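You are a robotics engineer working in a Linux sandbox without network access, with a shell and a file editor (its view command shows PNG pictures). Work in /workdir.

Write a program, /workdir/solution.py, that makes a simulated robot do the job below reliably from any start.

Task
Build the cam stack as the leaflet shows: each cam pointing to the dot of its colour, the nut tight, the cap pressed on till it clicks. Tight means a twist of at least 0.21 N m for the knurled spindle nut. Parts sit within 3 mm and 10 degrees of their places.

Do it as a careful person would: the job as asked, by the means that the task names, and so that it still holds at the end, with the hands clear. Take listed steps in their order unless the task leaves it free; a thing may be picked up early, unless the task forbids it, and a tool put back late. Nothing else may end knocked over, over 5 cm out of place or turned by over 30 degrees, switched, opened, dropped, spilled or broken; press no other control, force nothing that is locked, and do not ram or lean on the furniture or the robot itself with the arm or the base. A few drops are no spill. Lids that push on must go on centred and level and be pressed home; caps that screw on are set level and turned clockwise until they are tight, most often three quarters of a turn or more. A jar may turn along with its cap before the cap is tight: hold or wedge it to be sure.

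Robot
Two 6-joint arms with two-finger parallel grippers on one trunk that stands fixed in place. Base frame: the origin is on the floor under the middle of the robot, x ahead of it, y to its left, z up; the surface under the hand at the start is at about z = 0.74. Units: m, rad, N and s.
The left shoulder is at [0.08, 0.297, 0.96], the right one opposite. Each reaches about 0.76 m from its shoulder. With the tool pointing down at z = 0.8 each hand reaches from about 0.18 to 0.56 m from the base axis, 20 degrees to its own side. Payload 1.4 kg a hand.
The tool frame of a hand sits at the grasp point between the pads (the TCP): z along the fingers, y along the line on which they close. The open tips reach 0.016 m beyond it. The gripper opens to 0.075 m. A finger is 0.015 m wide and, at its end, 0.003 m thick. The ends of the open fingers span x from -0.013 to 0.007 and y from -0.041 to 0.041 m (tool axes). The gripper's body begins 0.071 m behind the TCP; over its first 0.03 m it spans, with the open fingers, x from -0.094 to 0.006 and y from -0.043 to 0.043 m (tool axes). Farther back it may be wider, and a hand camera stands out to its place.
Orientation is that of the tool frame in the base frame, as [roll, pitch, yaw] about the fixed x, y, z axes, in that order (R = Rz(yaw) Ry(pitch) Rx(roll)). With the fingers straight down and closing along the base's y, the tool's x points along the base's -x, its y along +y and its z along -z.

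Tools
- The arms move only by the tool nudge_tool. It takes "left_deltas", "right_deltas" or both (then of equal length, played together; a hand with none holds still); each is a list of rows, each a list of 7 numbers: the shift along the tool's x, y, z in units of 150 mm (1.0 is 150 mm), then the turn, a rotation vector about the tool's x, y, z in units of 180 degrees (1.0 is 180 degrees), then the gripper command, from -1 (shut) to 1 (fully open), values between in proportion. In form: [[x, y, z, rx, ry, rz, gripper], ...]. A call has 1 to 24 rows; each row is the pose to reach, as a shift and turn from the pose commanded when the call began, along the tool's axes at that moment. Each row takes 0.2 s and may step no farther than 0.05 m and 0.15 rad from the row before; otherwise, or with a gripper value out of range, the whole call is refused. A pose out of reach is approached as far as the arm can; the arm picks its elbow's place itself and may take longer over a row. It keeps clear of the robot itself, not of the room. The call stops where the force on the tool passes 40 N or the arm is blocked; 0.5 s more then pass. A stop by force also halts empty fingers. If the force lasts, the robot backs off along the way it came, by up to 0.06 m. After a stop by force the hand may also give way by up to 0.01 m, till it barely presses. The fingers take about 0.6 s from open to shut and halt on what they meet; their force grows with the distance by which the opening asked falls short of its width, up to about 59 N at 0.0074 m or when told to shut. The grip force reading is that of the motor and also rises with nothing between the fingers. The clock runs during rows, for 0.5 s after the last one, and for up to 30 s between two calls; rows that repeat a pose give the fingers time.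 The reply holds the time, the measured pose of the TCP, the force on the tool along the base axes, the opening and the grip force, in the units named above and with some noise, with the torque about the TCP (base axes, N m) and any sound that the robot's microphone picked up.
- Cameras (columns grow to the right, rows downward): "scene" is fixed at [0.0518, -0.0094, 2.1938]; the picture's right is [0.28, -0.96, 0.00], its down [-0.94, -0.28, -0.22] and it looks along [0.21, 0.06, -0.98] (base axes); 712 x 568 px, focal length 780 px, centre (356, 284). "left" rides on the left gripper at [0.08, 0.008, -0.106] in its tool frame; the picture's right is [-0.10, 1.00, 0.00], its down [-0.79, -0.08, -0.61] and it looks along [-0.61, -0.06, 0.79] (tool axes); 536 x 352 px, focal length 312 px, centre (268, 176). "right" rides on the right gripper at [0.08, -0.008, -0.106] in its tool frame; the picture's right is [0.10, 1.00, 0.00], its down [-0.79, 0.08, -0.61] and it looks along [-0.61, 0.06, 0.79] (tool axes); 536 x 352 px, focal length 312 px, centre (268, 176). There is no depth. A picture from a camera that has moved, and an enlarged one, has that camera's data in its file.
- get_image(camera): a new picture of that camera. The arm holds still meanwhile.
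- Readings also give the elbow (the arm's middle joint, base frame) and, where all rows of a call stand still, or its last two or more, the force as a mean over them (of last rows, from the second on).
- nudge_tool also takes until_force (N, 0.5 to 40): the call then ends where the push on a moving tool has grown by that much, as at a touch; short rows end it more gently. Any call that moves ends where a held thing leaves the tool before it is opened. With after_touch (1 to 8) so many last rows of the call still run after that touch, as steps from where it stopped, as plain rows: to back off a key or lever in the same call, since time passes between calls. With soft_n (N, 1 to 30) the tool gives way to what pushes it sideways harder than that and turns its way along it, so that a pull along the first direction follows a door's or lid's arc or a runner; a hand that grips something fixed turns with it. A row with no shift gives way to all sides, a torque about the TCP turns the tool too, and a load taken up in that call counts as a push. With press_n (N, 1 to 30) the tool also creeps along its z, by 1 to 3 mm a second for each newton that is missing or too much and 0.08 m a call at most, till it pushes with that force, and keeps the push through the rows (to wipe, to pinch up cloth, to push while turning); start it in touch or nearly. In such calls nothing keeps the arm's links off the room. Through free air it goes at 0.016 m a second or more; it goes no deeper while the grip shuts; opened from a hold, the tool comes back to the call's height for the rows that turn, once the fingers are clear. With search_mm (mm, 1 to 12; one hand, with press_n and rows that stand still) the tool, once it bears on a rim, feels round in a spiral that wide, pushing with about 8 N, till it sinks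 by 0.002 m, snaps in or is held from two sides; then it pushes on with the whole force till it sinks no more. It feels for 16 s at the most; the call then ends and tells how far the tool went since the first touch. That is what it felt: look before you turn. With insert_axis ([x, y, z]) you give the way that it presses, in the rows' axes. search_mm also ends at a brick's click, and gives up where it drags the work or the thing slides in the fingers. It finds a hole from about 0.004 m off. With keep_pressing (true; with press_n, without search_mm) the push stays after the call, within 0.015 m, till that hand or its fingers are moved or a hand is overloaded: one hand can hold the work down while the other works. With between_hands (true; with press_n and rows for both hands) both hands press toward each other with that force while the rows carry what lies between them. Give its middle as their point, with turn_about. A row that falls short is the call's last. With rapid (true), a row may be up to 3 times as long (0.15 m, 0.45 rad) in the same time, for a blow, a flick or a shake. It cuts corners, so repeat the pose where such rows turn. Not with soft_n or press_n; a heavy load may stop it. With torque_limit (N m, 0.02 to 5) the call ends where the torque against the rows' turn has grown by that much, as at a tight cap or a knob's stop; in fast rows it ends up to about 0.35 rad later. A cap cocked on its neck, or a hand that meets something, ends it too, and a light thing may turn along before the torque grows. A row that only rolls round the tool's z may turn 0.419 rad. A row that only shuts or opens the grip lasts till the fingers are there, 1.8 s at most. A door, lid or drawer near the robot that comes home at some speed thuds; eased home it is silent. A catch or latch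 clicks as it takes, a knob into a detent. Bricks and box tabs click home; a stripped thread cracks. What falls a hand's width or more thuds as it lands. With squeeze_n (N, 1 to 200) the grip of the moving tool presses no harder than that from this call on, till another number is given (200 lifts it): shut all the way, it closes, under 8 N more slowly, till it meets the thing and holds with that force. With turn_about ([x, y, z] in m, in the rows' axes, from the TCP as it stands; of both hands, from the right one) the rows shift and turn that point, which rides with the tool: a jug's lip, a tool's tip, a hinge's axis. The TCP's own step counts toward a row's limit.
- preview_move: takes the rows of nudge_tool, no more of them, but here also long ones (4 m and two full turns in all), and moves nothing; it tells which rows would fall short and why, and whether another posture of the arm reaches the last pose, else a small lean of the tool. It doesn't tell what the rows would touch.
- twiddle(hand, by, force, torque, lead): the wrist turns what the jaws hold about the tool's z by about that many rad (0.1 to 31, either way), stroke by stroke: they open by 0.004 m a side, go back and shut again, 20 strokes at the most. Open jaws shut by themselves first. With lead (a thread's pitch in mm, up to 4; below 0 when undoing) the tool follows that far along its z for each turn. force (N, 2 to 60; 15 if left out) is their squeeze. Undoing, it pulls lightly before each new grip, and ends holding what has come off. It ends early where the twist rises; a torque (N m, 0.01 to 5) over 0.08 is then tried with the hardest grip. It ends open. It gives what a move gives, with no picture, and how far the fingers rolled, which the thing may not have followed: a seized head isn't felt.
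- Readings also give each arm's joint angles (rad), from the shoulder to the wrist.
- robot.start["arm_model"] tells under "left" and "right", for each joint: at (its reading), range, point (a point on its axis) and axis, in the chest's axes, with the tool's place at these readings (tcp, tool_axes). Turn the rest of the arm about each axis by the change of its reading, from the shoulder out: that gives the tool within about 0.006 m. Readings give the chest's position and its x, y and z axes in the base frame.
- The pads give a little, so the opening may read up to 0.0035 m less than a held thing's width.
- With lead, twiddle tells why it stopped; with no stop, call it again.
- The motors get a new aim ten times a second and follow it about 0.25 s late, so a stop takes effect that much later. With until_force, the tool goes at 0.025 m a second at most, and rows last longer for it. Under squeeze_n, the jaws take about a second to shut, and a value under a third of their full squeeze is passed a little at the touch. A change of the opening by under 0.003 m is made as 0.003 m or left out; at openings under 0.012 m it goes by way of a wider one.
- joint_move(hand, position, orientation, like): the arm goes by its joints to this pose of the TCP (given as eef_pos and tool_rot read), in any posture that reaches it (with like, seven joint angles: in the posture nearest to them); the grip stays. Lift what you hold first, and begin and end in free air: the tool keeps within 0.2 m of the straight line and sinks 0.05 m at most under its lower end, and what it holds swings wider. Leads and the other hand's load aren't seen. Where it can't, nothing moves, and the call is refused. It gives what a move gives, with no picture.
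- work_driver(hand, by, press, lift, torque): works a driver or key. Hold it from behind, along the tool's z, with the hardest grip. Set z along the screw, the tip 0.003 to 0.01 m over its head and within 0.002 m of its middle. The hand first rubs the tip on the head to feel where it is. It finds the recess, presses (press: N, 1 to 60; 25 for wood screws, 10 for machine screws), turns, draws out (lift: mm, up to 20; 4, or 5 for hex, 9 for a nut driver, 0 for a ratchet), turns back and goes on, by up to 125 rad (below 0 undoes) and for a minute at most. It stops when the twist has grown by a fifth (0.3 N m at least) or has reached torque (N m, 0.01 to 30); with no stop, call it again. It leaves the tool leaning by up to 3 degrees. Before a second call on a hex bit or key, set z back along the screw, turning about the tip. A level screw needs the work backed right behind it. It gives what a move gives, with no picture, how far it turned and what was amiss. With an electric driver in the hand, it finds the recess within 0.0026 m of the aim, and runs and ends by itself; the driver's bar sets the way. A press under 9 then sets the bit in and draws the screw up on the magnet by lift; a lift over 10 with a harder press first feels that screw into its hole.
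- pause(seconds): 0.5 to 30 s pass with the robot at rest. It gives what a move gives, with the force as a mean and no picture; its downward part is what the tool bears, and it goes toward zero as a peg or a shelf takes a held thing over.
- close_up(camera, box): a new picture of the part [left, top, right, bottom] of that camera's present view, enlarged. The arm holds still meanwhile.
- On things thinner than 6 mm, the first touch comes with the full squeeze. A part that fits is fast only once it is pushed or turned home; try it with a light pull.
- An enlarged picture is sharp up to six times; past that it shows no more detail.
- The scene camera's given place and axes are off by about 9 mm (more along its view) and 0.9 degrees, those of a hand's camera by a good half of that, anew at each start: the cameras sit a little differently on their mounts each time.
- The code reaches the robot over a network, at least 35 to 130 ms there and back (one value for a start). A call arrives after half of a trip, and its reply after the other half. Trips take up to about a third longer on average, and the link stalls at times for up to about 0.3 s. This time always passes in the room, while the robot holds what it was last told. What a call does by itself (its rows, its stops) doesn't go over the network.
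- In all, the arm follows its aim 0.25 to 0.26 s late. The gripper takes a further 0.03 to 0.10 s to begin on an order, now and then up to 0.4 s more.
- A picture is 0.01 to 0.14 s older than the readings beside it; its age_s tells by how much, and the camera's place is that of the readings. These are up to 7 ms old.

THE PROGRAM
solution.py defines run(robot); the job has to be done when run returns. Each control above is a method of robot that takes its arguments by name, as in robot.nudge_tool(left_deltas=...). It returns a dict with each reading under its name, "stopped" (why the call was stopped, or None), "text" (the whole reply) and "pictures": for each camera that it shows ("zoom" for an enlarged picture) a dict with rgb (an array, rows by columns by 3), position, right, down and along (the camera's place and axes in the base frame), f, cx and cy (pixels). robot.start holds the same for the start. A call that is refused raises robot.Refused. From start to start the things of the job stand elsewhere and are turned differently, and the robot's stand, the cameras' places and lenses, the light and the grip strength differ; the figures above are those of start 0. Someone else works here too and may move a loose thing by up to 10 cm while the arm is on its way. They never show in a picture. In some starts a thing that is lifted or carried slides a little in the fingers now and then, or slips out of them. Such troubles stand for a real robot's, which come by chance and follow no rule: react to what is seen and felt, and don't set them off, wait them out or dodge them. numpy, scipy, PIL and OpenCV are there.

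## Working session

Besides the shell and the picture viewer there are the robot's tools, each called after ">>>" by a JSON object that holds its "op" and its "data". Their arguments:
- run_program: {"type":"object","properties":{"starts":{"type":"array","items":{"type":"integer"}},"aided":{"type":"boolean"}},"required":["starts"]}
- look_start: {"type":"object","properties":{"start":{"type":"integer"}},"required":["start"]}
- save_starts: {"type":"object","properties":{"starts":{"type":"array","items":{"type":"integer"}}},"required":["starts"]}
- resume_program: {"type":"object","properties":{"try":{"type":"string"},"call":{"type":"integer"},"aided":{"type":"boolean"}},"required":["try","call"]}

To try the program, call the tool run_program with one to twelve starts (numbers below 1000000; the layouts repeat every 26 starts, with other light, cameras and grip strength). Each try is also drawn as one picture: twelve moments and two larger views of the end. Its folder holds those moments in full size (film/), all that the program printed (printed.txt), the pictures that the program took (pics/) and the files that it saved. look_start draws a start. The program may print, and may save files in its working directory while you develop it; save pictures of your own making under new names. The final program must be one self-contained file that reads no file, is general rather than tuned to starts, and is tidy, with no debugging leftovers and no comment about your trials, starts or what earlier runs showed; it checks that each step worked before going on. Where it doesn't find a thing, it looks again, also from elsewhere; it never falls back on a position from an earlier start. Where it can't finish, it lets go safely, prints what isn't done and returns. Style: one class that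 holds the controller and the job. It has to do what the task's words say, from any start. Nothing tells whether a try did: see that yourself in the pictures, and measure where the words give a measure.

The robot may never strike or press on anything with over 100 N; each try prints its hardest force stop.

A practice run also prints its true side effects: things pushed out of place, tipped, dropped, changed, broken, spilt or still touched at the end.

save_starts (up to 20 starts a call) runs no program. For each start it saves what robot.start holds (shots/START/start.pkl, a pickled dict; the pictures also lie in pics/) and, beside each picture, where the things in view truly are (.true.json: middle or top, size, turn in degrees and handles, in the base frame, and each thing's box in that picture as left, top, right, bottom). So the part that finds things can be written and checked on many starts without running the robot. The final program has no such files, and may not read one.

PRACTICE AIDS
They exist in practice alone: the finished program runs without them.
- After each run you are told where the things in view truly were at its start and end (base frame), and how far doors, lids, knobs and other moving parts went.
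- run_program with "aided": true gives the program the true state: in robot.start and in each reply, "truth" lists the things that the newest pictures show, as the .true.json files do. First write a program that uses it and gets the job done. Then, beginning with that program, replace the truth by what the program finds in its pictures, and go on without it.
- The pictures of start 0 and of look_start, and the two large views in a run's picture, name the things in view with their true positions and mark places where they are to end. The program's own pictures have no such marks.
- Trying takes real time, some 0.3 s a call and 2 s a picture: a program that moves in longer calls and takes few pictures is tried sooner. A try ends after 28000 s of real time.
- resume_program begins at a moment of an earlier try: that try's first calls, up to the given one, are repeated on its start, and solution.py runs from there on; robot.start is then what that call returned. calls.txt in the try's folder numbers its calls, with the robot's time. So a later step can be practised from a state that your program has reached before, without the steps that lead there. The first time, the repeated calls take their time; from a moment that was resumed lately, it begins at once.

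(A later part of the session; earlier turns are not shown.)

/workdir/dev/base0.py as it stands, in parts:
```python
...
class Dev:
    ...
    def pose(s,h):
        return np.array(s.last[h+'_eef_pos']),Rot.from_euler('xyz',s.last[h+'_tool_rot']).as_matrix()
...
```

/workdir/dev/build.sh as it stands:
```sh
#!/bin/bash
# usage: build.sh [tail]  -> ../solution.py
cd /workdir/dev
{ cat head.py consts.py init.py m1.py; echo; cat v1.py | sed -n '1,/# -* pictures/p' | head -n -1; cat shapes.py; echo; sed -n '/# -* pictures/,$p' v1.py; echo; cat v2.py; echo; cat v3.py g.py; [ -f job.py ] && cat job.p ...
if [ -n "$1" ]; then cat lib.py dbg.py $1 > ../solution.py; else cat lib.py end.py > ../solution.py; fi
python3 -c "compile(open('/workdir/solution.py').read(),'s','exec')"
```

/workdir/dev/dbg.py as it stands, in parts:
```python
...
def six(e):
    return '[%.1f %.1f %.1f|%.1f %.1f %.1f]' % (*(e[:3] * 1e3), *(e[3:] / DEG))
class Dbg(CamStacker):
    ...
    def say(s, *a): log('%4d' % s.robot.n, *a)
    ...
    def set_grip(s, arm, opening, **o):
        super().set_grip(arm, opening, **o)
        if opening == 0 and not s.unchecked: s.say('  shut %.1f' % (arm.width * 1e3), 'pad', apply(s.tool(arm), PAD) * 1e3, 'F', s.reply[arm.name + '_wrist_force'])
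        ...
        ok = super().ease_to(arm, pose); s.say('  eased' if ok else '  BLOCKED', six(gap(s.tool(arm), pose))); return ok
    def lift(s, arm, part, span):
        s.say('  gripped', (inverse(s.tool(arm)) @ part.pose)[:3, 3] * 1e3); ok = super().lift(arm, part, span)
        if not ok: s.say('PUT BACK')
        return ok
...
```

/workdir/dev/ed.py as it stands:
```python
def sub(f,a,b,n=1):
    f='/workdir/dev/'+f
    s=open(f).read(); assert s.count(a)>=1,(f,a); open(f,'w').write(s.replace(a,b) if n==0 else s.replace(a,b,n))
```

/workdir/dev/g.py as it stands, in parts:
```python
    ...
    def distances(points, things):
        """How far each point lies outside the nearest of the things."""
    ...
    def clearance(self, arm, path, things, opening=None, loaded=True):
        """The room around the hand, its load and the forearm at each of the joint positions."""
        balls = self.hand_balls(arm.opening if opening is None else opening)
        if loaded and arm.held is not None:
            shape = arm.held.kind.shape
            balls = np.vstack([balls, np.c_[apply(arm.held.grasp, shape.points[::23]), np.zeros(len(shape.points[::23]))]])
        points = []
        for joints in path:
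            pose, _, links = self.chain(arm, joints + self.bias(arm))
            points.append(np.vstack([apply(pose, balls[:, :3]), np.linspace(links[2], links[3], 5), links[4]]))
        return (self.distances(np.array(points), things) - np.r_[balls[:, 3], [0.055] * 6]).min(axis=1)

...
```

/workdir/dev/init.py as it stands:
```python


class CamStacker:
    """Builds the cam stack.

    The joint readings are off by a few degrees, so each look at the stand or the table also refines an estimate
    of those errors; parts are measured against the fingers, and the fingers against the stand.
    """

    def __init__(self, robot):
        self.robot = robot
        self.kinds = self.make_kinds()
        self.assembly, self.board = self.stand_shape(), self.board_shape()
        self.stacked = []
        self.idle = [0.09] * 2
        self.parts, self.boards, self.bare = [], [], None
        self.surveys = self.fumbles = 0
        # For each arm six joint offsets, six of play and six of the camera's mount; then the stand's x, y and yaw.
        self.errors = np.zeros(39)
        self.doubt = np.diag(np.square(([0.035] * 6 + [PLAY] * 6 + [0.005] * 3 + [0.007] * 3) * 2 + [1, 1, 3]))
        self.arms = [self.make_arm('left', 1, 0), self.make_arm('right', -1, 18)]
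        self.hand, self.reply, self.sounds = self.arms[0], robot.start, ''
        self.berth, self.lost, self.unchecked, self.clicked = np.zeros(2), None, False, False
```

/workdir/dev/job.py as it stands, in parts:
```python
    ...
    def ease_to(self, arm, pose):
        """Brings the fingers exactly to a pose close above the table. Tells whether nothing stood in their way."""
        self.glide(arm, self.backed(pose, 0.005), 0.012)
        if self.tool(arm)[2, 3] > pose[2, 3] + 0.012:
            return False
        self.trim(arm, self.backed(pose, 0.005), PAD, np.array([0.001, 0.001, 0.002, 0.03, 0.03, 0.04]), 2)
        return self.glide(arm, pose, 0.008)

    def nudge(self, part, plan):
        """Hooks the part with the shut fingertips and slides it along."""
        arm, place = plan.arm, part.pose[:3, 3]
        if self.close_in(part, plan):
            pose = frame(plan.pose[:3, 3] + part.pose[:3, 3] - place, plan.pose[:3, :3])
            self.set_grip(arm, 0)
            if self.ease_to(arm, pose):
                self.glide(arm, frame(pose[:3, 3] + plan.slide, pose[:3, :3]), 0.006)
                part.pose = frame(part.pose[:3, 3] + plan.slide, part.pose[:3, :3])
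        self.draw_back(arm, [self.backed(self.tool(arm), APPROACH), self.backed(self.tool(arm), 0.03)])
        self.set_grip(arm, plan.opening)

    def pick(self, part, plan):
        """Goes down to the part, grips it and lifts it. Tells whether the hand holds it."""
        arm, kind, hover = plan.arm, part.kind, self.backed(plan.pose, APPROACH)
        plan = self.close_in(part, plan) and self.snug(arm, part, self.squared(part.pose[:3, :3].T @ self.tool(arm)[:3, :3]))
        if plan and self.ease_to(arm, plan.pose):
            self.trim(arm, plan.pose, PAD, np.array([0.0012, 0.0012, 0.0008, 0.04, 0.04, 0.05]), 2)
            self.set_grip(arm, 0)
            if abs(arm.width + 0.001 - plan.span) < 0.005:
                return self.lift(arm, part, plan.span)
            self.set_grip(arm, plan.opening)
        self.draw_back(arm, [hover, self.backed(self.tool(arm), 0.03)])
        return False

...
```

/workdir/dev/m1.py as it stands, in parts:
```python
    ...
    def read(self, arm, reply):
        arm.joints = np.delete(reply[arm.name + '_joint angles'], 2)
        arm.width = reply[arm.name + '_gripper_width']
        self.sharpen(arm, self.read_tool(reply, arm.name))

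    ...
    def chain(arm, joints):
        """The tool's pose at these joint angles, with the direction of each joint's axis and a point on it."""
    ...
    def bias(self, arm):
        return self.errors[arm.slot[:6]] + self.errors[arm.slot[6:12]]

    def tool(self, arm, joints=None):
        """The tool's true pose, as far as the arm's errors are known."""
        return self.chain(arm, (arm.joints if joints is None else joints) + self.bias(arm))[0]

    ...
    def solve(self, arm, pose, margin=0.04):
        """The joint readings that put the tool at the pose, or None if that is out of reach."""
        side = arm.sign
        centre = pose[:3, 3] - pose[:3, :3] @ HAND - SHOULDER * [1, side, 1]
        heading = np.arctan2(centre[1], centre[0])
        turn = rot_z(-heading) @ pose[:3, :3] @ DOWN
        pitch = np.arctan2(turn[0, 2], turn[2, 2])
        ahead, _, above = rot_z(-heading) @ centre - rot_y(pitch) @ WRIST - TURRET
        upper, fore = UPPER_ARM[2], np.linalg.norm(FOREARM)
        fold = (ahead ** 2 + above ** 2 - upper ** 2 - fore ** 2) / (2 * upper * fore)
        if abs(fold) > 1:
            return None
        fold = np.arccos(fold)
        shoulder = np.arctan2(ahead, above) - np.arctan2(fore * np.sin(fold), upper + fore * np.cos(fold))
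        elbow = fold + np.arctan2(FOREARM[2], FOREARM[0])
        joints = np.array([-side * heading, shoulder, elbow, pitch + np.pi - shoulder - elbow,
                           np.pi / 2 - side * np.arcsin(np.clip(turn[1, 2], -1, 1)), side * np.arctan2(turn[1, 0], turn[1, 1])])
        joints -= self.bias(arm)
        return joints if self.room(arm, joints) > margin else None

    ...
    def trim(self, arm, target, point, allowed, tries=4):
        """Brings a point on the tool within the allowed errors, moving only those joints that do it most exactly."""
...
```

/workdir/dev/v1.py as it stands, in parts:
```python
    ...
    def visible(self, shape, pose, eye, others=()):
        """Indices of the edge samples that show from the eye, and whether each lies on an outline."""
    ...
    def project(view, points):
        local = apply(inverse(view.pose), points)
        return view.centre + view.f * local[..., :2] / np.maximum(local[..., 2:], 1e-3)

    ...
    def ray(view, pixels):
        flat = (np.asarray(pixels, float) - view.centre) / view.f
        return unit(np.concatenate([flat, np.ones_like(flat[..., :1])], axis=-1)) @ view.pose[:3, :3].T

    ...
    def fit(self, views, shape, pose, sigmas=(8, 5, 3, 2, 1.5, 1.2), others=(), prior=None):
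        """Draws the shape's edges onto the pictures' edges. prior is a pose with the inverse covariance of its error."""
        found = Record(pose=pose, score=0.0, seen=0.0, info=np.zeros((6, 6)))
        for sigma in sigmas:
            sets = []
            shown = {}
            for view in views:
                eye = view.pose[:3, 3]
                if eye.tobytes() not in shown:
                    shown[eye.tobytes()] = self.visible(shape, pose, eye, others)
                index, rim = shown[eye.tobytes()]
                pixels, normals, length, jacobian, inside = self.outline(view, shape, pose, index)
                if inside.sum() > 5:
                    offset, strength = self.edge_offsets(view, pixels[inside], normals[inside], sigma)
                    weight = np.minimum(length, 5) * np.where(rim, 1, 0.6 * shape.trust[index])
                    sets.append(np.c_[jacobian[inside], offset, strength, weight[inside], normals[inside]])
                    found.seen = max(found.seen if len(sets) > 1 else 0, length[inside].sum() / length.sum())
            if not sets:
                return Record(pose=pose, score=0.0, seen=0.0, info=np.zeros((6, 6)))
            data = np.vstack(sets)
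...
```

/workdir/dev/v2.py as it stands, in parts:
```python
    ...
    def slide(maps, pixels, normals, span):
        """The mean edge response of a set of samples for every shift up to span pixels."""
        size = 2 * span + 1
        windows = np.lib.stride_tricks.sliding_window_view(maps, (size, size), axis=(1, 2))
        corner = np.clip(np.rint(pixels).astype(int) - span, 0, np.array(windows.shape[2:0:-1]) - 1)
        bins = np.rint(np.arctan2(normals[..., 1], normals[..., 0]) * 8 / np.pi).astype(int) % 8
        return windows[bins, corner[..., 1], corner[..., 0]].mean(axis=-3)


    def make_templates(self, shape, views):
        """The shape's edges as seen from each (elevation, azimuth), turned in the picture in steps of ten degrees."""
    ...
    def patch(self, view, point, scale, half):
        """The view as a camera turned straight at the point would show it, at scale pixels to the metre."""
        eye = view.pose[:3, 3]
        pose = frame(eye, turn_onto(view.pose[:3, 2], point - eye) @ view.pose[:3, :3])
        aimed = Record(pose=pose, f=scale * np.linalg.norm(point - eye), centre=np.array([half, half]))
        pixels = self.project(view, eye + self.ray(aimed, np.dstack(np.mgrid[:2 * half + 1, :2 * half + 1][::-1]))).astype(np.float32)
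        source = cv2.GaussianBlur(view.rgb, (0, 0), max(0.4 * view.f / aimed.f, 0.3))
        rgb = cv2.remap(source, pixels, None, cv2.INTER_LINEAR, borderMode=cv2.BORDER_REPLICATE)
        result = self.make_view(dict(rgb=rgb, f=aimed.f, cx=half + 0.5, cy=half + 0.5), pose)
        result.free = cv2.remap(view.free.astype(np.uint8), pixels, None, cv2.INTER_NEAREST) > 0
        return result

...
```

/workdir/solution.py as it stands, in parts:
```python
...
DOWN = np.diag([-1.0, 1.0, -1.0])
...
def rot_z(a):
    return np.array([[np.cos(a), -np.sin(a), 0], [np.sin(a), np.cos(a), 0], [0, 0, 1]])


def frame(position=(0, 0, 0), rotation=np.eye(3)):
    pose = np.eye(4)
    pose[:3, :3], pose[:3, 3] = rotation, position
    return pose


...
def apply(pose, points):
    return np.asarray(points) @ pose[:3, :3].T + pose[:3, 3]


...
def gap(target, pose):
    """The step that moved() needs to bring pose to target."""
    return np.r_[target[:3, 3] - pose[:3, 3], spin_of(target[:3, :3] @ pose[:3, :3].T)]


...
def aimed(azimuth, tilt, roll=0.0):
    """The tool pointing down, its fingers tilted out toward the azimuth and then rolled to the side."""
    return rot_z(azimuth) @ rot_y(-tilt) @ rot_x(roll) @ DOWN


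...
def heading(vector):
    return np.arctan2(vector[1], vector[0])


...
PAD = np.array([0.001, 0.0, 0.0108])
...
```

```bash
cd /workdir/dev && cat v3.py
```

```text
    # ------------------------------------------------------------- calibration

    @property
    def stand(self):
        return frame([*self.errors[-3:-1], TABLE], rot_z(self.errors[-1]))

    def forget(self, indices, spread):
        """Lets these errors be found anew."""
        self.doubt[indices, :] = self.doubt[:, indices] = 0
        self.doubt[indices, indices] = np.square(spread)

    def jostle(self, turn):
        """Allows for the hand having shifted the stand a little and turned it by about so much."""
        self.doubt[[-3, -2, -1], [-3, -2, -1]] += np.square([0.02 * turn, 0.02 * turn, turn])

    def loosen(self, arm, turned):
        """What is known of the joints' play fades as they turn."""
        play, kept = arm.slot[6:12], np.exp(-turned)
        self.errors[play] *= kept
        self.doubt[play, :] *= kept
        self.doubt[:, play] *= kept
        self.doubt[play, play] += (1 - kept ** 2) * PLAY ** 2

    def sensitivity(self, view, place, target):
        """How the errors shift a thing seen at the place against the stand, the table or the fingers."""
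        arm = view.arm
        tool, axes, points = self.chain(arm, view.joints + self.bias(arm))
        rates = np.zeros((6, len(self.errors)))
        rates[:3, arm.slot[12:15]] = tool[:3, :3]
        rates[:, arm.slot[15:]] = self.rates(tool[:3, :3].T, view.pose[:3, 3], place)
        if target != 'fingers':
            rates[:, arm.slot[:12]] = np.tile(self.rates(axes, points, place), 2)
        if target == 'stand':
            rates[[0, 1, 5], [-3, -2, -1]] = -1
        return rates

    def learn(self, view, found, target, expected=None, loose=np.zeros(6)):
        """Updates the arm's errors from a fit whose true pose is known but for the loose directions."""
        local = inverse(view.pose) @ found.pose
        sight = np.r_[found.pose[:3, 3] - view.pose[:3, 3], 0, 0, 0]
        noise = np.linalg.inv(found.info + np.eye(6)) + np.diag(FIT_NOISE ** 2 + loose ** 2) + np.outer(sight, sight) * 0.004 ** 2
        before = self.errors.copy()
        for _ in range(3):
            seen = self.refresh(view).pose @ local
            rates = self.sensitivity(view, seen[:3, 3], target)
            surprise = gap(self.stand if target == 'stand' else expected, seen) + rates @ (self.errors - before)
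            weight = np.linalg.inv(rates @ self.doubt @ rates.T + noise)
            gain = self.doubt @ rates.T @ weight
            self.errors = before + gain @ surprise
        agrees = surprise @ weight @ surprise < 50
        if agrees:
            self.doubt = self.doubt - gain @ rates @ self.doubt
            self.doubt = (self.doubt + self.doubt.T) / 2
        else:
            self.errors = before
        found.pose = self.refresh(view).pose @ local
        return agrees

    def refresh(self, view):
        view.pose = self.tool(view.arm, view.joints) @ self.lens(view.arm)
        return view

    def look(self, arm, points=None, pad=12):
        """A new picture from the hand, enlarged around the points if any are given."""
        if points is None:
            picture = self.robot.get_image(camera=arm.name)['pictures'][arm.name]
        else:
            arm.camera.pose, size = self.tool(arm) @ self.lens(arm), arm.camera.size
            pixels = np.clip(self.project(arm.camera, points), 0, size)
            half = np.clip((np.ptp(pixels, axis=0) / 2 + pad) / size, 0.1, 0.5).max() * size
            middle = np.clip((pixels.min(axis=0) + pixels.max(axis=0)) / 2, half, size - half)
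            box = np.rint(np.r_[middle - half, middle + half]).astype(int).tolist()
            picture = self.robot.close_up(camera=arm.name, box=box)['pictures']['zoom']
        self.sharpen(arm, self.read_camera(picture) @ inverse(arm.mount))
        view = self.make_view(picture, None)
        view.arm, view.joints, view.width = arm, arm.joints, arm.width
        self.mask_hand(self.refresh(view))
        if points is None:
            tints = self.chroma(view.smooth)[view.free & (view.smooth.mean(axis=2) > 60)]
            tints = tints[(tints[:, 1] > 0.09) & (np.abs(tints[:, 0]) < 0.4)]
            if len(tints) > 5000:
                arm.cast = np.median(tints, axis=0) - TABLE_TINT
        return view

    def mask_hand(self, view):
        """Marks the pixels that the hand itself covers."""
        root = np.array([[7.2, 27, -52], [7.2, 27, -75], [7.2, 0.3, -75], [-70, 0.3, -55]]) * MM
        faces = [np.r_[root[1::-1], FINGER[:7], root[2:3]], np.r_[root[2:3], FINGER[6:], root[3:]]]
        faces = [(face + [0, view.width / 2, 0]) * [1, side, 1] for face in faces for side in (1, -1)]
        faces.append(np.array([[8, 60, -60], [8, -60, -60], [8, -60, -85], [8, 60, -85]]) * MM)
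        mask = np.zeros(view.free.shape, np.uint8)
        for face in faces:
            corners = np.rint(self.project(view, apply(self.tool(view.arm, view.joints), face))).astype(np.int32)
            cv2.fillPoly(mask, [corners], 1)
            cv2.polylines(mask, [corners], True, 1, int(view.f / 80) + 2)
        view.free = mask == 0

    def calibrate_camera(self, arm, views):
        """Finds where the camera sits on the hand from the open fingers' outline, which all the views share."""
        last, shape = self.refresh(views[-1]), self.finger_shape()
        picture = dict(rgb=np.mean([view.rgb for view in views], axis=0), f=last.f, cx=last.centre[0] + 0.5, cy=last.centre[1] + 0.5)
        blend, tool = self.make_view(picture, last.pose), self.tool(arm, last.joints)
        blend.arm, blend.joints = arm, last.joints
        maps, options = self.edge_maps(blend.rgb), []
        for offset in itertools.product(np.arange(-15, 16, 5) * MM, repeat=3):
            pose = tool @ frame(offset)
            scores = self.slide(maps, *self.outline(blend, shape, pose, np.arange(len(shape.points)))[:2], 7)
            shift = np.array(np.unravel_index(scores.argmax(), scores.shape))[::-1] - 7
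            options.append((scores.max(), moved(pose, np.r_[blend.pose[:3, :2] @ shift * 0.125 / blend.f, 0, 0, 0])))
        belief = np.diag([0.008 ** -2] * 3 + [0.01 ** -2] * 3)
        found = self.fit([blend], shape, max(options, key=lambda option: option[0])[1], (5, 4, 3, 2, 1.5, 1.2), prior=(tool, belief))
        if found.score < 0.5 or not self.learn(blend, found, 'fingers', tool):
            raise Trouble('the %s camera does not show its fingers' % arm.name)
        for view in views:
            self.mask_hand(self.refresh(view))

    # ---------------------------------------------------------------- the stand

    @staticmethod
    def chroma(colours):
        level = np.log(colours + 8)
        return np.stack([0.866 * (level[..., 0] - level[..., 2]), level[..., 1] - (level[..., 0] + level[..., 2]) / 2], axis=-1)

    def from_above(self, view, image, places, height):
        """The image's values at places on a level plane; zero where the view doesn't show them."""
        pixels = self.project(view, np.dstack([places, np.full(places.shape[:2], height)])).astype(np.float32)
        return cv2.remap((image * view.free).astype(np.float32), np.clip(pixels, -9, 9999), None, cv2.INTER_LINEAR)

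    def spot_stand(self, view):
        """Looks all over a view for the stand's ring of dots."""
        places = np.dstack(np.mgrid[0.15:0.8:CELL / 2, -0.45:0.45:CELL / 2])
        tint = self.chroma(view.smooth) - view.arm.cast
        maps = []
        for name in DOTS:
            if name == 'white':
                like = 0.5 * np.log(view.smooth.min(axis=2) + 8) - 1.9
            else:
                turned = tint @ rot_z(HUES[name])[:2, :2]
                like = turned[..., 0] - 2 * np.abs(turned[..., 1])
            like = self.from_above(view, np.maximum(like, 0), places, TABLE + DECK)
            maps.append(np.maximum(cv2.GaussianBlur(like, (0, 0), 2) - 1.3 * cv2.blur(like, (13, 13)), 0))
        wide = [cv2.dilate(level / (level + 0.05), np.ones((4, 4))) for level in maps]
        options = []
        for yaw in np.arange(0, 360, 8) * DEG:
            offsets = np.rint(DOT_PLACES @ rot_z(yaw).T / (CELL / 2)).astype(int)[:, :2]
            total = sum(np.roll(level, -offset, (0, 1)) for level, offset in zip(wide, offsets))[30:-30, 30:-30]
            options.append((total.max(), np.unravel_index(total.argmax(), total.shape) + offsets + 30))
        total, cells = max(options, key=lambda option: option[0])
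        if total < 2:
            return None
        spots, weights = [], []
        for level, (row, column) in zip(maps, cells):
            window = np.s_[row - 5:row + 6, column - 5:column + 6]
            spots.append(np.average(places[window].reshape(-1, 2), axis=0, weights=level[window].ravel() ** 2 + 1e-12) @ [1, 1j])
            weights.append(level[window].max() / (level[window].max() + 0.05) + 1e-3)
        turn, centre = np.polyfit(DOT_PLACES[:, :2] @ [1, 1j], spots, 1, w=np.square(weights))
        deck = view.pose[:3, 3] + ([centre.real, centre.imag, TABLE + DECK] - view.pose[:3, 3]) / abs(turn)
        pose = frame(deck - DECK * UP, rot_z(np.angle(turn)))
        return self.fit([view], self.assembly, pose, (5, 5, 4, 3, 2, 1.5), self.screens(view.arm), (pose, 4 * ROUGH_PRIOR))

    def screens(self, arm):
        """What hides some of the stand: the part in the hand, or the one last put on the spindle."""
        if arm.held is not None:
            return [(arm.held.kind.shape, self.tool(arm) @ arm.held.grasp)]
        return [(self.seat()[0].shape, self.stand @ self.seat()[1])] if self.unchecked else []

    def look_at_stand(self, arm, pose):
        rim = [[x * STAND_RADIUS, y * STAND_RADIUS, DECK] for x, y in ((1, 0), (0, 1), (-1, 0), (0, -1))]
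        return self.look(arm, apply(pose, rim + [[0, 0, PIN_TOP + 0.005]]))

    def track_stand(self, view, pose=None):
        """Fits the stand near where it is thought to be and learns from it. Tells whether it was there."""
        rates = self.sensitivity(view, self.stand[:3, 3], 'stand')
        belief = np.linalg.inv(4 * (rates @ self.doubt @ rates.T + np.diag(FIT_NOISE ** 2)))
        pose, belief = (self.stand, belief) if pose is None else (pose, ROUGH_PRIOR)
        fits = []
        for shift in np.array([[0, 0], [1, 0], [-1, 0], [0, 1], [0, -1]]) * 0.003:
            guess = frame(pose[:3, 3] + view.pose[:3, :2] @ shift, pose[:3, :3])
            fits.append(self.fit([view], self.assembly, guess, (8, 5, 3, 2, 1.5, 1.2), self.screens(view.arm), (guess, belief)))
            if fits[-1].score > 0.55:
                break
        found = max(fits, key=lambda found: found.score)
        if found.score < 0.42:
            return False
        if self.learn(view, found, 'stand'):
            return True
        errors, doubt = self.errors.copy(), self.doubt.copy()
        self.errors[-3:] = *found.pose[:2, 3], heading(found.pose[:3, 0])
        self.forget([-3, -2, -1], [0.05, 0.05, 0.3])
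        if self.learn(view, found, 'stand'):
            return True
        self.errors, self.doubt = errors, doubt
        return False

    def sight_stand(self, arm):
        """Searches the hand's whole view for the stand."""
        found = self.spot_stand(self.look(arm))
        return found is not None and found.score > 0.3 and self.track_stand(self.look_at_stand(arm, found.pose), found.pose)

    # ---------------------------------------------------------------- the table

    def map_table(self, views):
        """Finds the boards, and which cells of the table are bare."""
        greens = [np.clip(((self.chroma(view.smooth) - view.arm.cast)[..., 1] - 0.09) / 0.04, -1, 1) for view in views]
        evidence = np.clip(sum(self.from_above(view, green, GRID, TABLE + BOARD[2]) for view, green in zip(views, greens)), -1, 1)
        lit = [view.smooth[..., 1] > 0.4 * np.median(view.smooth[..., 1][view.free & (green > 0)]) for view, green in zip(views, greens)]
        votes = np.array([self.from_above(view, np.where(shown, green, -1), GRID, TABLE) for view, green, shown in zip(views, greens, lit)])
        self.bare = np.where(votes > 0, 2 * votes, votes).sum(axis=0) > 0.5
        offsets = np.dstack(np.mgrid[-48:49, -48:49]) * CELL
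        yaws = np.arange(0, 180, 4) * DEG
        scores = []
        for yaw in yaws:
            outside = (np.abs(offsets @ rot_z(yaw)[:2, :2]) - BOARD[:2]).max(axis=2)
            border, inside = (outside > 0) & (outside < 0.025), outside < 0
            scores.append(cv2.filter2D(evidence, -1, border / border.sum() - inside / inside.sum(), borderType=cv2.BORDER_CONSTANT))
        scores, self.boards = np.array(scores), []
        while scores.max() > 1.0 and len(self.boards) < 2:
            k, row, column = np.unravel_index(scores.argmax(), scores.shape)
            pose = frame([*GRID[row, column], TABLE + BOARD[2]], rot_z(yaws[k]))
            belief = np.diag(np.array([0.02, 0.02, 1e-4, 1e-4, 1e-4, 0.1]) ** -2)
            self.boards.append(self.fit(views, self.board, pose, (6, 4, 3, 2), prior=(pose, belief)).pose)
            scores[:, np.linalg.norm(GRID - GRID[row, column], axis=2) < 0.18] = 0

    def silhouette(self, view, points, grow=0):
        mask = np.zeros(view.free.shape, np.uint8)
        hull = cv2.convexHull(np.rint(np.clip(self.project(view, points), -9999, 9999)).astype(np.int32))
        cv2.fillPoly(mask, [hull], 1)
        if grow:
            cv2.polylines(mask, [hull], True, int(grow > 0), 2 * abs(grow) + 1)
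        return mask > 0

    def blobs(self, view):
        """Spots that stand out from the table and the boards by their colour, or merely by being dark."""
        tint, light = self.chroma(view.smooth) - view.arm.cast, view.smooth.mean(axis=2)
        vivid = np.hypot(tint[..., 0] - 0.04, tint[..., 1] - np.clip(tint[..., 1], 0, 0.2)) > 0.11 + 3 / light
        on_board, near_board = np.zeros((2, *light.shape), bool)
        for board in self.boards:
            corners = apply(board, np.array(list(itertools.product((1, -1), repeat=3))) * BOARD)
            on_board |= self.silhouette(view, corners[::2], -3)
            near_board |= self.silhouette(view, corners, 3)
        free = view.free.copy()
        for share in np.arange(0, 1, 0.2):
            layer = self.assembly.points[np.abs(self.assembly.points[:, 2] / PIN_TOP - share - 0.1) < 0.12]
            free &= ~self.silhouette(view, apply(self.stand, layer), 3)
        bright, dark = np.zeros((2, *light.shape), bool)
        for region in (on_board & free, ~near_board & free):
            plain = (region & ~vivid).astype(np.float32)
            usual = cv2.blur(light * plain, (45, 45)) / (cv2.blur(plain, (45, 45)) + 1e-4)
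            bright |= region & (light > np.where(near_board | (tint[..., 1] > 0.07), 1.3, 1.0) * usual + 8)
            dark |= region & (light < 0.75 * usual - 2)
        ground = near_board | ((tint[..., 1] > 0.09) & ~vivid)
        whole = cv2.erode(view.free.astype(np.uint8), np.ones((5, 5)), borderValue=0) > 0
        spots = []
        for mask, merely_dark in (((vivid & free) | bright, False), (dark, True)):
            mask = cv2.morphologyEx(mask.astype(np.uint8), cv2.MORPH_CLOSE, np.ones((3, 3)))
            _, labels, stats, _ = cv2.connectedComponentsWithStats(mask)
            for k in np.flatnonzero(stats[1:, 4] > 12) + 1:
                left, top, width, height, area = stats[k]
                point = self.on_plane(view, [left + (width - 1) / 2, top + (height - 1) / 2], TABLE + 0.016)
                scale = (point - view.pose[:3, 3]) @ view.pose[:3, 2] / view.f
                box = np.s_[max(top - 7, 0):top + height + 7, max(left - 7, 0):left + width + 7]
                pixels, size = np.nonzero(labels == k), max(width, height) * scale
                if (0.009 < size < 0.1 and area * scale ** 2 > 25e-6 and whole[pixels].all()
                        and ground[box][(labels[box] != k) & free[box]].mean() > 0.6
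                        and min(np.linalg.norm(point[:2] - SHOULDER[:2] * [1, side]) for side in (1, -1)) < 0.7):
                    spots.append(Record(view=view, point=point, size=size, dark=merely_dark, pixels=pixels,
                                        pale=bool(vivid[pixels].mean() < 0.3)))
        return spots

    def overhang(self, place):
        """How far the place lies outside the nearest board; below zero over one."""
        return min([(np.abs(apply(inverse(board), place)[:2]) - BOARD[:2]).max() for board in self.boards], default=1.0)

    def set_down(self, view, kind, pose):
        """The pose shifted along the line of sight until the part rests on the table or on a board."""
        sight, lowest = unit(pose[:3, 3] - view.pose[:3, 3]), apply(pose, kind.shape.points)[:, 2].min()
        options = []
        for height, side in ((TABLE, -1), (TABLE + 2 * BOARD[2], 1)):
            shift = sight * (height - lowest) / min(sight[2], -0.1)
            options.append((np.linalg.norm(shift) + 1.5 * max(side * (self.overhang(pose[:3, 3] + shift) - 0.004), 0), shift))
        return moved(pose, np.r_[min(options, key=lambda option: option[0])[1], 0, 0, 0])

    def identify(self, view, point, names, slack, pixels=None):
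        """A part near the point in the view, as each of the named kinds would best explain it."""
        guesses = {}
        for name in names:
            kind = self.kinds[name]
            found = self.search(view, kind, point, slack)
            pose = self.set_down(view, kind, found.pose)
            afloat = np.linalg.norm(pose[:3, 3] - found.pose[:3, 3]) / np.linalg.norm(point - view.pose[:3, 3])
            covered = 1 if pixels is None else self.silhouette(view, apply(found.pose, kind.shape.points), 1)[pixels].mean()
            tint = self.tint_of(view, kind, found.pose)
            merit = found.merit * found.score * found.seen ** 2 * covered * np.exp(-(afloat / 0.2) ** 2) * self.colour_match(name, tint)
            guesses[name] = Record(kind=kind, pose=pose, merit=merit, tint=tint, found=found)
        best = max(guesses.values(), key=lambda guess: guess.merit * guess.kind.shape.span ** 0.25)
        return Record(**vars(best), guesses=guesses)

    @staticmethod
    def colour_match(name, tint):
        """How well a tint suits a colour of cam or a kind of part, from 0 to 1."""
        strength = np.linalg.norm(tint)
        if name in ('white', 'cap'):
            return 1 / (1 + (strength / 0.22) ** 4)
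        if name in HUES:
            return np.exp(-(wrap(heading(tint) - HUES[name]) / (35 * DEG)) ** 2) / (1 + (0.2 / (strength + 1e-6)) ** 4)
        return 1.0 if name == 'cam' else 1 - 0.25 / (1 + (strength / 0.11) ** 6)

    def tint_of(self, view, kind, pose):
        """The colour of the more vivid of the surfaces that a part shows."""
        points = kind.shape.points[self.visible(kind.shape, pose, view.pose[:3, 3])[0]]
        points = points[np.linalg.norm(points[:, :2], axis=1) > 0.9 * kind.radius] * [0.8, 0.8, 1]
        pixels = np.clip(np.rint(self.project(view, apply(pose, points))).astype(int), 0, view.size - 1)
        colours = view.smooth[pixels[:, 1], pixels[:, 0]]
        tints = self.chroma(colours[colours.max(axis=1) >= 0.6 * np.percentile(colours.max(axis=1), 80)]) - view.arm.cast
        strength = np.linalg.norm(tints, axis=1)
        return np.median(tints[strength >= np.percentile(strength, 30)], axis=0)

    @staticmethod
    def middle(part):
        return apply(part.pose, part.kind.shape.middle)

    def note_part(self, part):
        """Enters a part in the list, in place of whatever was thought to lie there."""
        self.parts = [other for other in self.parts if not self.overlap(part, other)] + [part]

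    def overlap(self, part, other):
        return np.linalg.norm((self.middle(part) - self.middle(other))[:2]) < 0.75 * (part.kind.shape.span + other.kind.shape.span)

    def list_parts(self, views):
        """Notes the loose parts that the views show, each from the view that shows it best."""
        spots = [spot for view in views for spot in self.blobs(view)]
        parts, kept = [], []
        for spot in sorted(spots, key=lambda spot: spot.dark + np.linalg.norm(spot.point - spot.view.pose[:3, 3]) - 2 * spot.size):
            sight = unit(spot.point - spot.view.pose[:3, 3])
            near = [part.merit for part in parts if np.linalg.norm(np.cross(self.middle(part) - spot.point, sight)) < part.kind.shape.span + 0.003]
            if sum(near) < (0.55 if spot.dark else 0.7):
                names = ['cap'] if spot.dark else ['ring', 'sleeve', 'nut'] + ['cam'] * int(spot.size > 0.022) + ['cap'] * spot.pale
                parts.append(self.identify(spot.view, spot.point, names, 0.013 if spot.dark or spot.size > 0.06 else 0.008, spot.pixels))
        for part in sorted(parts, key=lambda part: -part.merit):
            if part.merit > 0.3 and not any(self.overlap(part, other) for other in kept):
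                kept.append(part)
                self.note_part(part)

    def allot(self):
        """For each step that is still to do, the listed part that best suits it, or None."""
        names = ORDER[len(self.stacked):]
        suits = np.zeros((len(names), len(self.parts)))
        for (row, name), (column, part) in itertools.product(enumerate(names), enumerate(self.parts)):
            guess = part.guesses.get('cam' if name in DOTS else name)
            if guess is not None:
                suits[row, column] = guess.merit * (self.colour_match(name, guess.tint) if name in DOTS else 1)
        allotted = [None] * len(names)
        for row, column in zip(*linear_sum_assignment(-suits)):
            if suits[row, column] > 0.2:
                allotted[row] = part = self.parts[column]
                vars(part).update(vars(part.guesses['cam' if names[row] in DOTS else names[row]]))
        return allotted
```

```bash
cd /workdir/dev && cat ed.py && python3 - <<'E'
from ed import sub
sub('g.py','''        """The room around the hand, its load and the forearm at each of the joint positions."""''','''        """The room around the hand, its load, the wrist with its motor and the forearm at each of the joint positions."""''')
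sub('g.py','''            pose, _, links = self.chain(arm, joints + self.bias(arm))
            points.append(np.vstack([apply(pose, balls[:, :3]), np.linspace(links[2], links[3], 5), links[4]]))
        return (self.distances(np.array(points), things) - np.r_[balls[:, 3], [0.055] * 6]).min(axis=1)''','''            pose, axes, links = self.chain(arm, joints + self.bias(arm))
            motor = links[4] + 0.06 * arm.sign * axes[4]
            points.append(np.vstack([apply(pose, balls[:, :3]), np.linspace(links[2], links[3], 5), links[4], motor]))
        return (self.distances(np.array(points), things) - np.r_[balls[:, 3], [0.055] * 6, 0.045]).min(axis=1)''')
sub('job.py','''        if plan and self.ease_to(arm, plan.pose):
            self.trim(arm, plan.pose, PAD, np.array([0.0012, 0.0012, 0.0008, 0.04, 0.04, 0.05]), 2)
            self.set_grip(arm, 0)
''','''        if plan and self.ease_to(arm, plan.pose) and self.centre_pads(arm, plan.pose):
            self.set_grip(arm, 0)
''')
sub('job.py','''    def nudge(self, part, plan):''','''    def centre_pads(self, arm, pose):
        """Trims the pads into their place beside a part. Tells whether they are near enough to it to shut."""
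        self.trim(arm, pose, PAD, np.array([0.0012, 0.0012, 0.0008, 0.04, 0.04, 0.05]), 2)
        return np.linalg.norm(apply(self.tool(arm), PAD) - apply(pose, PAD)) < 0.005

    def nudge(self, part, plan):''')
sub('v1.py','''            sets = []
            shown = {}
            for view in views:
                eye = view.pose[:3, 3]
                if eye.tobytes() not in shown:
                    shown[eye.tobytes()] = self.visible(shape, pose, eye, others)
                index, rim = shown[eye.tobytes()]
''','''            sets = []
            for view in views:
                index, rim = self.visible(shape, pose, view.pose[:3, 3], others)
''')
sub('v2.py','''mean(axis=-3)


''','''mean(axis=-3)

''')
sub('v2.py','''        aimed = Record(pose=pose, f=scale * np.linalg.norm(point - eye), centre=np.array([half, half]))
        pixels = self.project(view, eye + self.ray(aimed, np.dstack(np.mgrid[:2 * half + 1, :2 * half + 1][::-1]))).astype(np.float32)
        source = cv2.GaussianBlur(view.rgb, (0, 0), max(0.4 * view.f / aimed.f, 0.3))''','''        turned = Record(pose=pose, f=scale * np.linalg.norm(point - eye), centre=np.array([half, half]))
        pixels = self.project(view, eye + self.ray(turned, np.dstack(np.mgrid[:2 * half + 1, :2 * half + 1][::-1]))).astype(np.float32)
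        source = cv2.GaussianBlur(view.rgb, (0, 0), max(0.4 * view.f / turned.f, 0.3))''')
sub('v2.py','f=aimed.f,','f=turned.f,')
sub('m1.py','''        heading = np.arctan2(centre[1], centre[0])
        turn = rot_z(-heading) @ pose[:3, :3] @ DOWN''','''        azimuth = heading(centre)
        turn = rot_z(-azimuth) @ pose[:3, :3] @ DOWN''')
sub('m1.py','rot_z(-heading) @ centre','rot_z(-azimuth) @ centre')
sub('m1.py','-side * heading,','-side * azimuth,')
sub('dbg.py','''    def lift(s, arm, part, span):''','''    def centre_pads(s, arm, pose):
        ok = super().centre_pads(arm, pose); s.say('  centred' if ok else '  BLOCKED centre', six(gap(s.tool(arm) @ frame(PAD), pose @ frame(PAD)))); return ok
    def lift(s, arm, part, span):''')
E
./build.sh && python3 - <<'E'
import re,ast
s=open('/workdir/solution.py').read()
t=ast.parse(s)
names=[n.name for n in ast.walk(t) if isinstance(n,ast.FunctionDef)]+[x.id for n in t.body if isinstance(n,ast.Assign) for tg in n.targets for x in ast.walk(tg) if isinstance(x,ast.Name)]
print('unused',[n for n in names if len(re.findall(r'\b'+n+r'\b',s))<2])
L=s.split('\n')
for i in range(2,len(L)-1):
    if L[i]=='' and L[i-1]=='' and (L[i+1].startswith(' ') or L[i+1]==''): print('blank',i+1,L[i+1][:50])
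    if L[i].startswith('    # ---') and L[i-1]!='': print('noblank',i+1)
    if (L[i].startswith('    def ') or L[i].startswith('    @')) and L[i-1]!='' and not L[i-1].startswith('    @'): print('nob',i+1)
print(max(map(len,L)), sum(len(l)>130 for l in L), sum(len(l)>120 for l in L))
E
python3 -m pyflakes /workdir/solution.py 2>&1 | head
```

```text
def sub(f,a,b,n=1):
    f='/workdir/dev/'+f
    s=open(f).read(); assert s.count(a)>=1,(f,a); open(f,'w').write(s.replace(a,b) if n==0 else s.replace(a,b,n))
unused ['__init__']
blank 178 
blank 479     def cam_shape(self):
blank 637     @staticmethod
blank 759     # --------------------------------------------
153 42 93
python3.13: No module named pyflakes
```

```bash
cd /workdir/dev && for f in consts.py init.py m1.py v1.py shapes.py v2.py v3.py g.py job.py; do awk -v f=$f 'length>130 {print f":"FNR": "$0}' $f; done; which black yapf autopep8 ruff
```

```text
consts.py:80: RETRIES = np.array([(0, 0, 0), (0, 0, 0), (1.3, 0, 2), (-1.3, 0, -2), (0, 1.2, -2), (0, -1.2, 2), (2.6, 0, 0), (-2.6, 0, 0)]) * [MM, MM, DEG]
m1.py:46:         points = np.cumsum([SHOULDER * [1, side, 1], turret @ TURRET, upper @ UPPER_ARM, fore @ FOREARM, wrist @ WRIST, np.zeros(3)], axis=0)
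m1.py:115:             rows = [[*(s[:3, 3] / 0.15).tolist(), *(spin_of(s[:3, :3]) / np.pi).tolist(), float(2 * arm.opening / OPEN - 1)] for s in shifts]
shapes.py:30:         edges = [self.lathe([(1, 2), (53.5, 2), (53.5, deck - 1.2), (52.3, deck), (1, deck)], np.arange(180) * 2 * DEG, False, 2, (2, 3)),
shapes.py:33:                              (3.97, thread + 0.01), (3.97, top - 1.3), (2.67, top), (0.01, top)], angles, False, 2, (2, 3, 4, 5, 6))]
shapes.py:49:             rows += [np.r_[a + (b - a) * (k + 0.5) / count, unit(b - a), left, right, np.linalg.norm(b - a) / count, 1] for k in range(count)]
v2.py:38:             weight = np.cumsum(np.linalg.norm(tangents, axis=1) * shape.length[index] * np.where(rim, 1, 0.6 * shape.trust[index]))
v2.py:53:         pixels = self.project(view, eye + self.ray(turned, np.dstack(np.mgrid[:2 * half + 1, :2 * half + 1][::-1]))).astype(np.float32)
v2.py:75:         scores = np.concatenate([self.slide(maps, pixels[k:k + 200], stock.normals[k:k + 200], span) for k in range(0, len(pixels), 200)])
v2.py:101:             finer.append(self.fit([view], kind.shape, rough.pose, (1.5 * ratio, ratio, 1.5, 1.2), prior=(rough.pose, ROUGH_PRIOR)))
v3.py:102:         picture = dict(rgb=np.mean([view.rgb for view in views], axis=0), f=last.f, cx=last.centre[0] + 0.5, cy=last.centre[1] + 0.5)
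v3.py:112:         found = self.fit([blend], shape, max(options, key=lambda option: option[0])[1], (5, 4, 3, 2, 1.5, 1.2), prior=(tool, belief))
v3.py:207:         lit = [view.smooth[..., 1] > 0.4 * np.median(view.smooth[..., 1][view.free & (green > 0)]) for view, green in zip(views, greens)]
v3.py:208:         votes = np.array([self.from_above(view, np.where(shown, green, -1), GRID, TABLE) for view, green, shown in zip(views, greens, lit)])
v3.py:216:             scores.append(cv2.filter2D(evidence, -1, border / border.sum() - inside / inside.sum(), borderType=cv2.BORDER_CONSTANT))
v3.py:294:             merit = found.merit * found.score * found.seen ** 2 * covered * np.exp(-(afloat / 0.2) ** 2) * self.colour_match(name, tint)
v3.py:328:         return np.linalg.norm((self.middle(part) - self.middle(other))[:2]) < 0.75 * (part.kind.shape.span + other.kind.shape.span)
v3.py:334:         for spot in sorted(spots, key=lambda spot: spot.dark + np.linalg.norm(spot.point - spot.view.pose[:3, 3]) - 2 * spot.size):
v3.py:336:             near = [part.merit for part in parts if np.linalg.norm(np.cross(self.middle(part) - spot.point, sight)) < part.kind.shape.span + 0.003]
v3.py:338:                 names = ['cap'] if spot.dark else ['ring', 'sleeve', 'nut'] + ['cam'] * int(spot.size > 0.022) + ['cap'] * spot.pale
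v3.py:339:                 parts.append(self.identify(spot.view, spot.point, names, 0.013 if spot.dark or spot.size > 0.06 else 0.008, spot.pixels))
g.py:67:             path = np.vstack([np.linspace(a, b, int(np.linalg.norm((b - a) * LEVERS) / 0.015) + 2)[1:] for a, b in zip(route, route[1:])])
g.py:135:             if self.face(arm, place + 0.03 * UP, 0.3, swing) and (self.see_stand(arm) if seen or self.surveys else self.sight_stand(arm)):
g.py:196:         return np.sum(0.03 / np.minimum(joints - arm.limits[:, 0], arm.limits[:, 1] - joints)) + 0.06 * (self.stretch(joints) ** 2 - 1)
g.py:224:         cost, way = min(((REGRASP * more + 2 * (angle_between(axis, way) / (limit * DEG)) ** 4, way) for way, more, limit in rests),
g.py:235:         return REGRASP + min(REGRASP * more + 2 * (max(abs(wrap(slant - (turn + 8) * DEG)) / DEG - 36, 0) / limit) ** 2 for turn, more, limit in rests)
g.py:256:         if room[k] < 0.0005 or any(joints is None for joints in path) or self.clearance(arm, path, things, opening, False).min() < 0:
g.py:309:         top = min(apply(part.pose, part.kind.shape.points)[:, 2].max(), centre[2] + part.kind.half / max(abs(part.pose[2, 2]), 0.1))
g.py:319:                 path = [self.solve(arm, stop, 0.07) for stop in (self.backed(pose, APPROACH), pose, end, self.backed(end, APPROACH))]
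g.py:331:         costs = ((np.linalg.norm(GRID - shoulder, axis=2) - 0.3) / 0.1) ** 2 + (0.06 / np.maximum(np.minimum(*self.free_spots(arm)), 1e-3)) ** 4
g.py:347:                     cost += 0.3 * rent + (drop / 0.004) ** 2 + self.strain(arm, path[0]) + angle_between(rest[:3, 2], (pose @ grasp)[:3, 2])
g.py:366:         costs = (reach[0] / 0.03) ** 2 + (reach[1] / 0.045) ** 2 + np.linalg.norm(GRID - here, axis=2) + (np.maximum(0.36 - GRID[..., 0], 0) / 0.02) ** 2
g.py:380:         for arm, swing, tilt in itertools.product([only] if only else self.arms, np.arange(0, 360, 30) * DEG, np.arange(35, 66, 5) * DEG):
g.py:390:                        self.clearance(arm, [*np.linspace(path[0], path[2], 6), path[3]], self.obstacles(arm, ['stand']), 0.045).min() - 0.008) > 0.004:
g.py:392:                     options.append((height / 0.02 + askew + max(self.strain(arm, joints) for joints in path), arm, entry, start, end))
job.py:14:         return self.draw_back(arm, [frame(tool[:3, 3] + height * (UP + share * home), tool[:3, :3]) for share in (0, 0.15, 0.5, 1)])
job.py:19:         if not (self.face(arm, self.stand[:3, 3] + 0.03 * UP, 0.27, swing) and self.see_stand(arm) or self.study_stand(arm, self.scan(arm))):
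job.py:205:         arm.held = held = Record(kind=kind, span=span, grasp=self.face_up(kind, grasp), name=ORDER[len(self.stacked)], tint=part.tint)
job.py:228:         found = self.refit(view, held.kind, tool @ held.grasp, axes @ np.diag(np.array([0.003, 0.002, 0.003, 0.03, 0.2, 0.2]) ** -2) @ axes.T)
job.py:260:             view = self.look(arm, np.r_[apply(held, kind.shape.points[::9]), apply(self.stand, [[0, 0, PIN_TOP], [0, 0, min(seat[2, 3], 0.08)]])], 18)
job.py:342:         whole.slabs += [(low + seat[2, 3], high + seat[2, 3], np.full(360, -1), np.roll(rim, turn)) for low, high, _, rim in part.slabs]
job.py:365:             return (lean / 0.3) ** 2 + max(self.strain(arm, self.solve(arm, self.upright(arm, height, swing, lean))) for swing in swings)which: no black in (/usr/local/sbin:/usr/local/bin:/usr/sbin:/usr/bin:/sbin:/bin)
which: no yapf in (/usr/local/sbin:/usr/local/bin:/usr/sbin:/usr/bin:/sbin:/bin)
which: no autopep8 in (/usr/local/sbin:/usr/local/bin:/usr/sbin:/usr/bin:/sbin:/bin)
which: no ruff in (/usr/local/sbin:/usr/local/bin:/usr/sbin:/usr/bin:/sbin:/bin)
```

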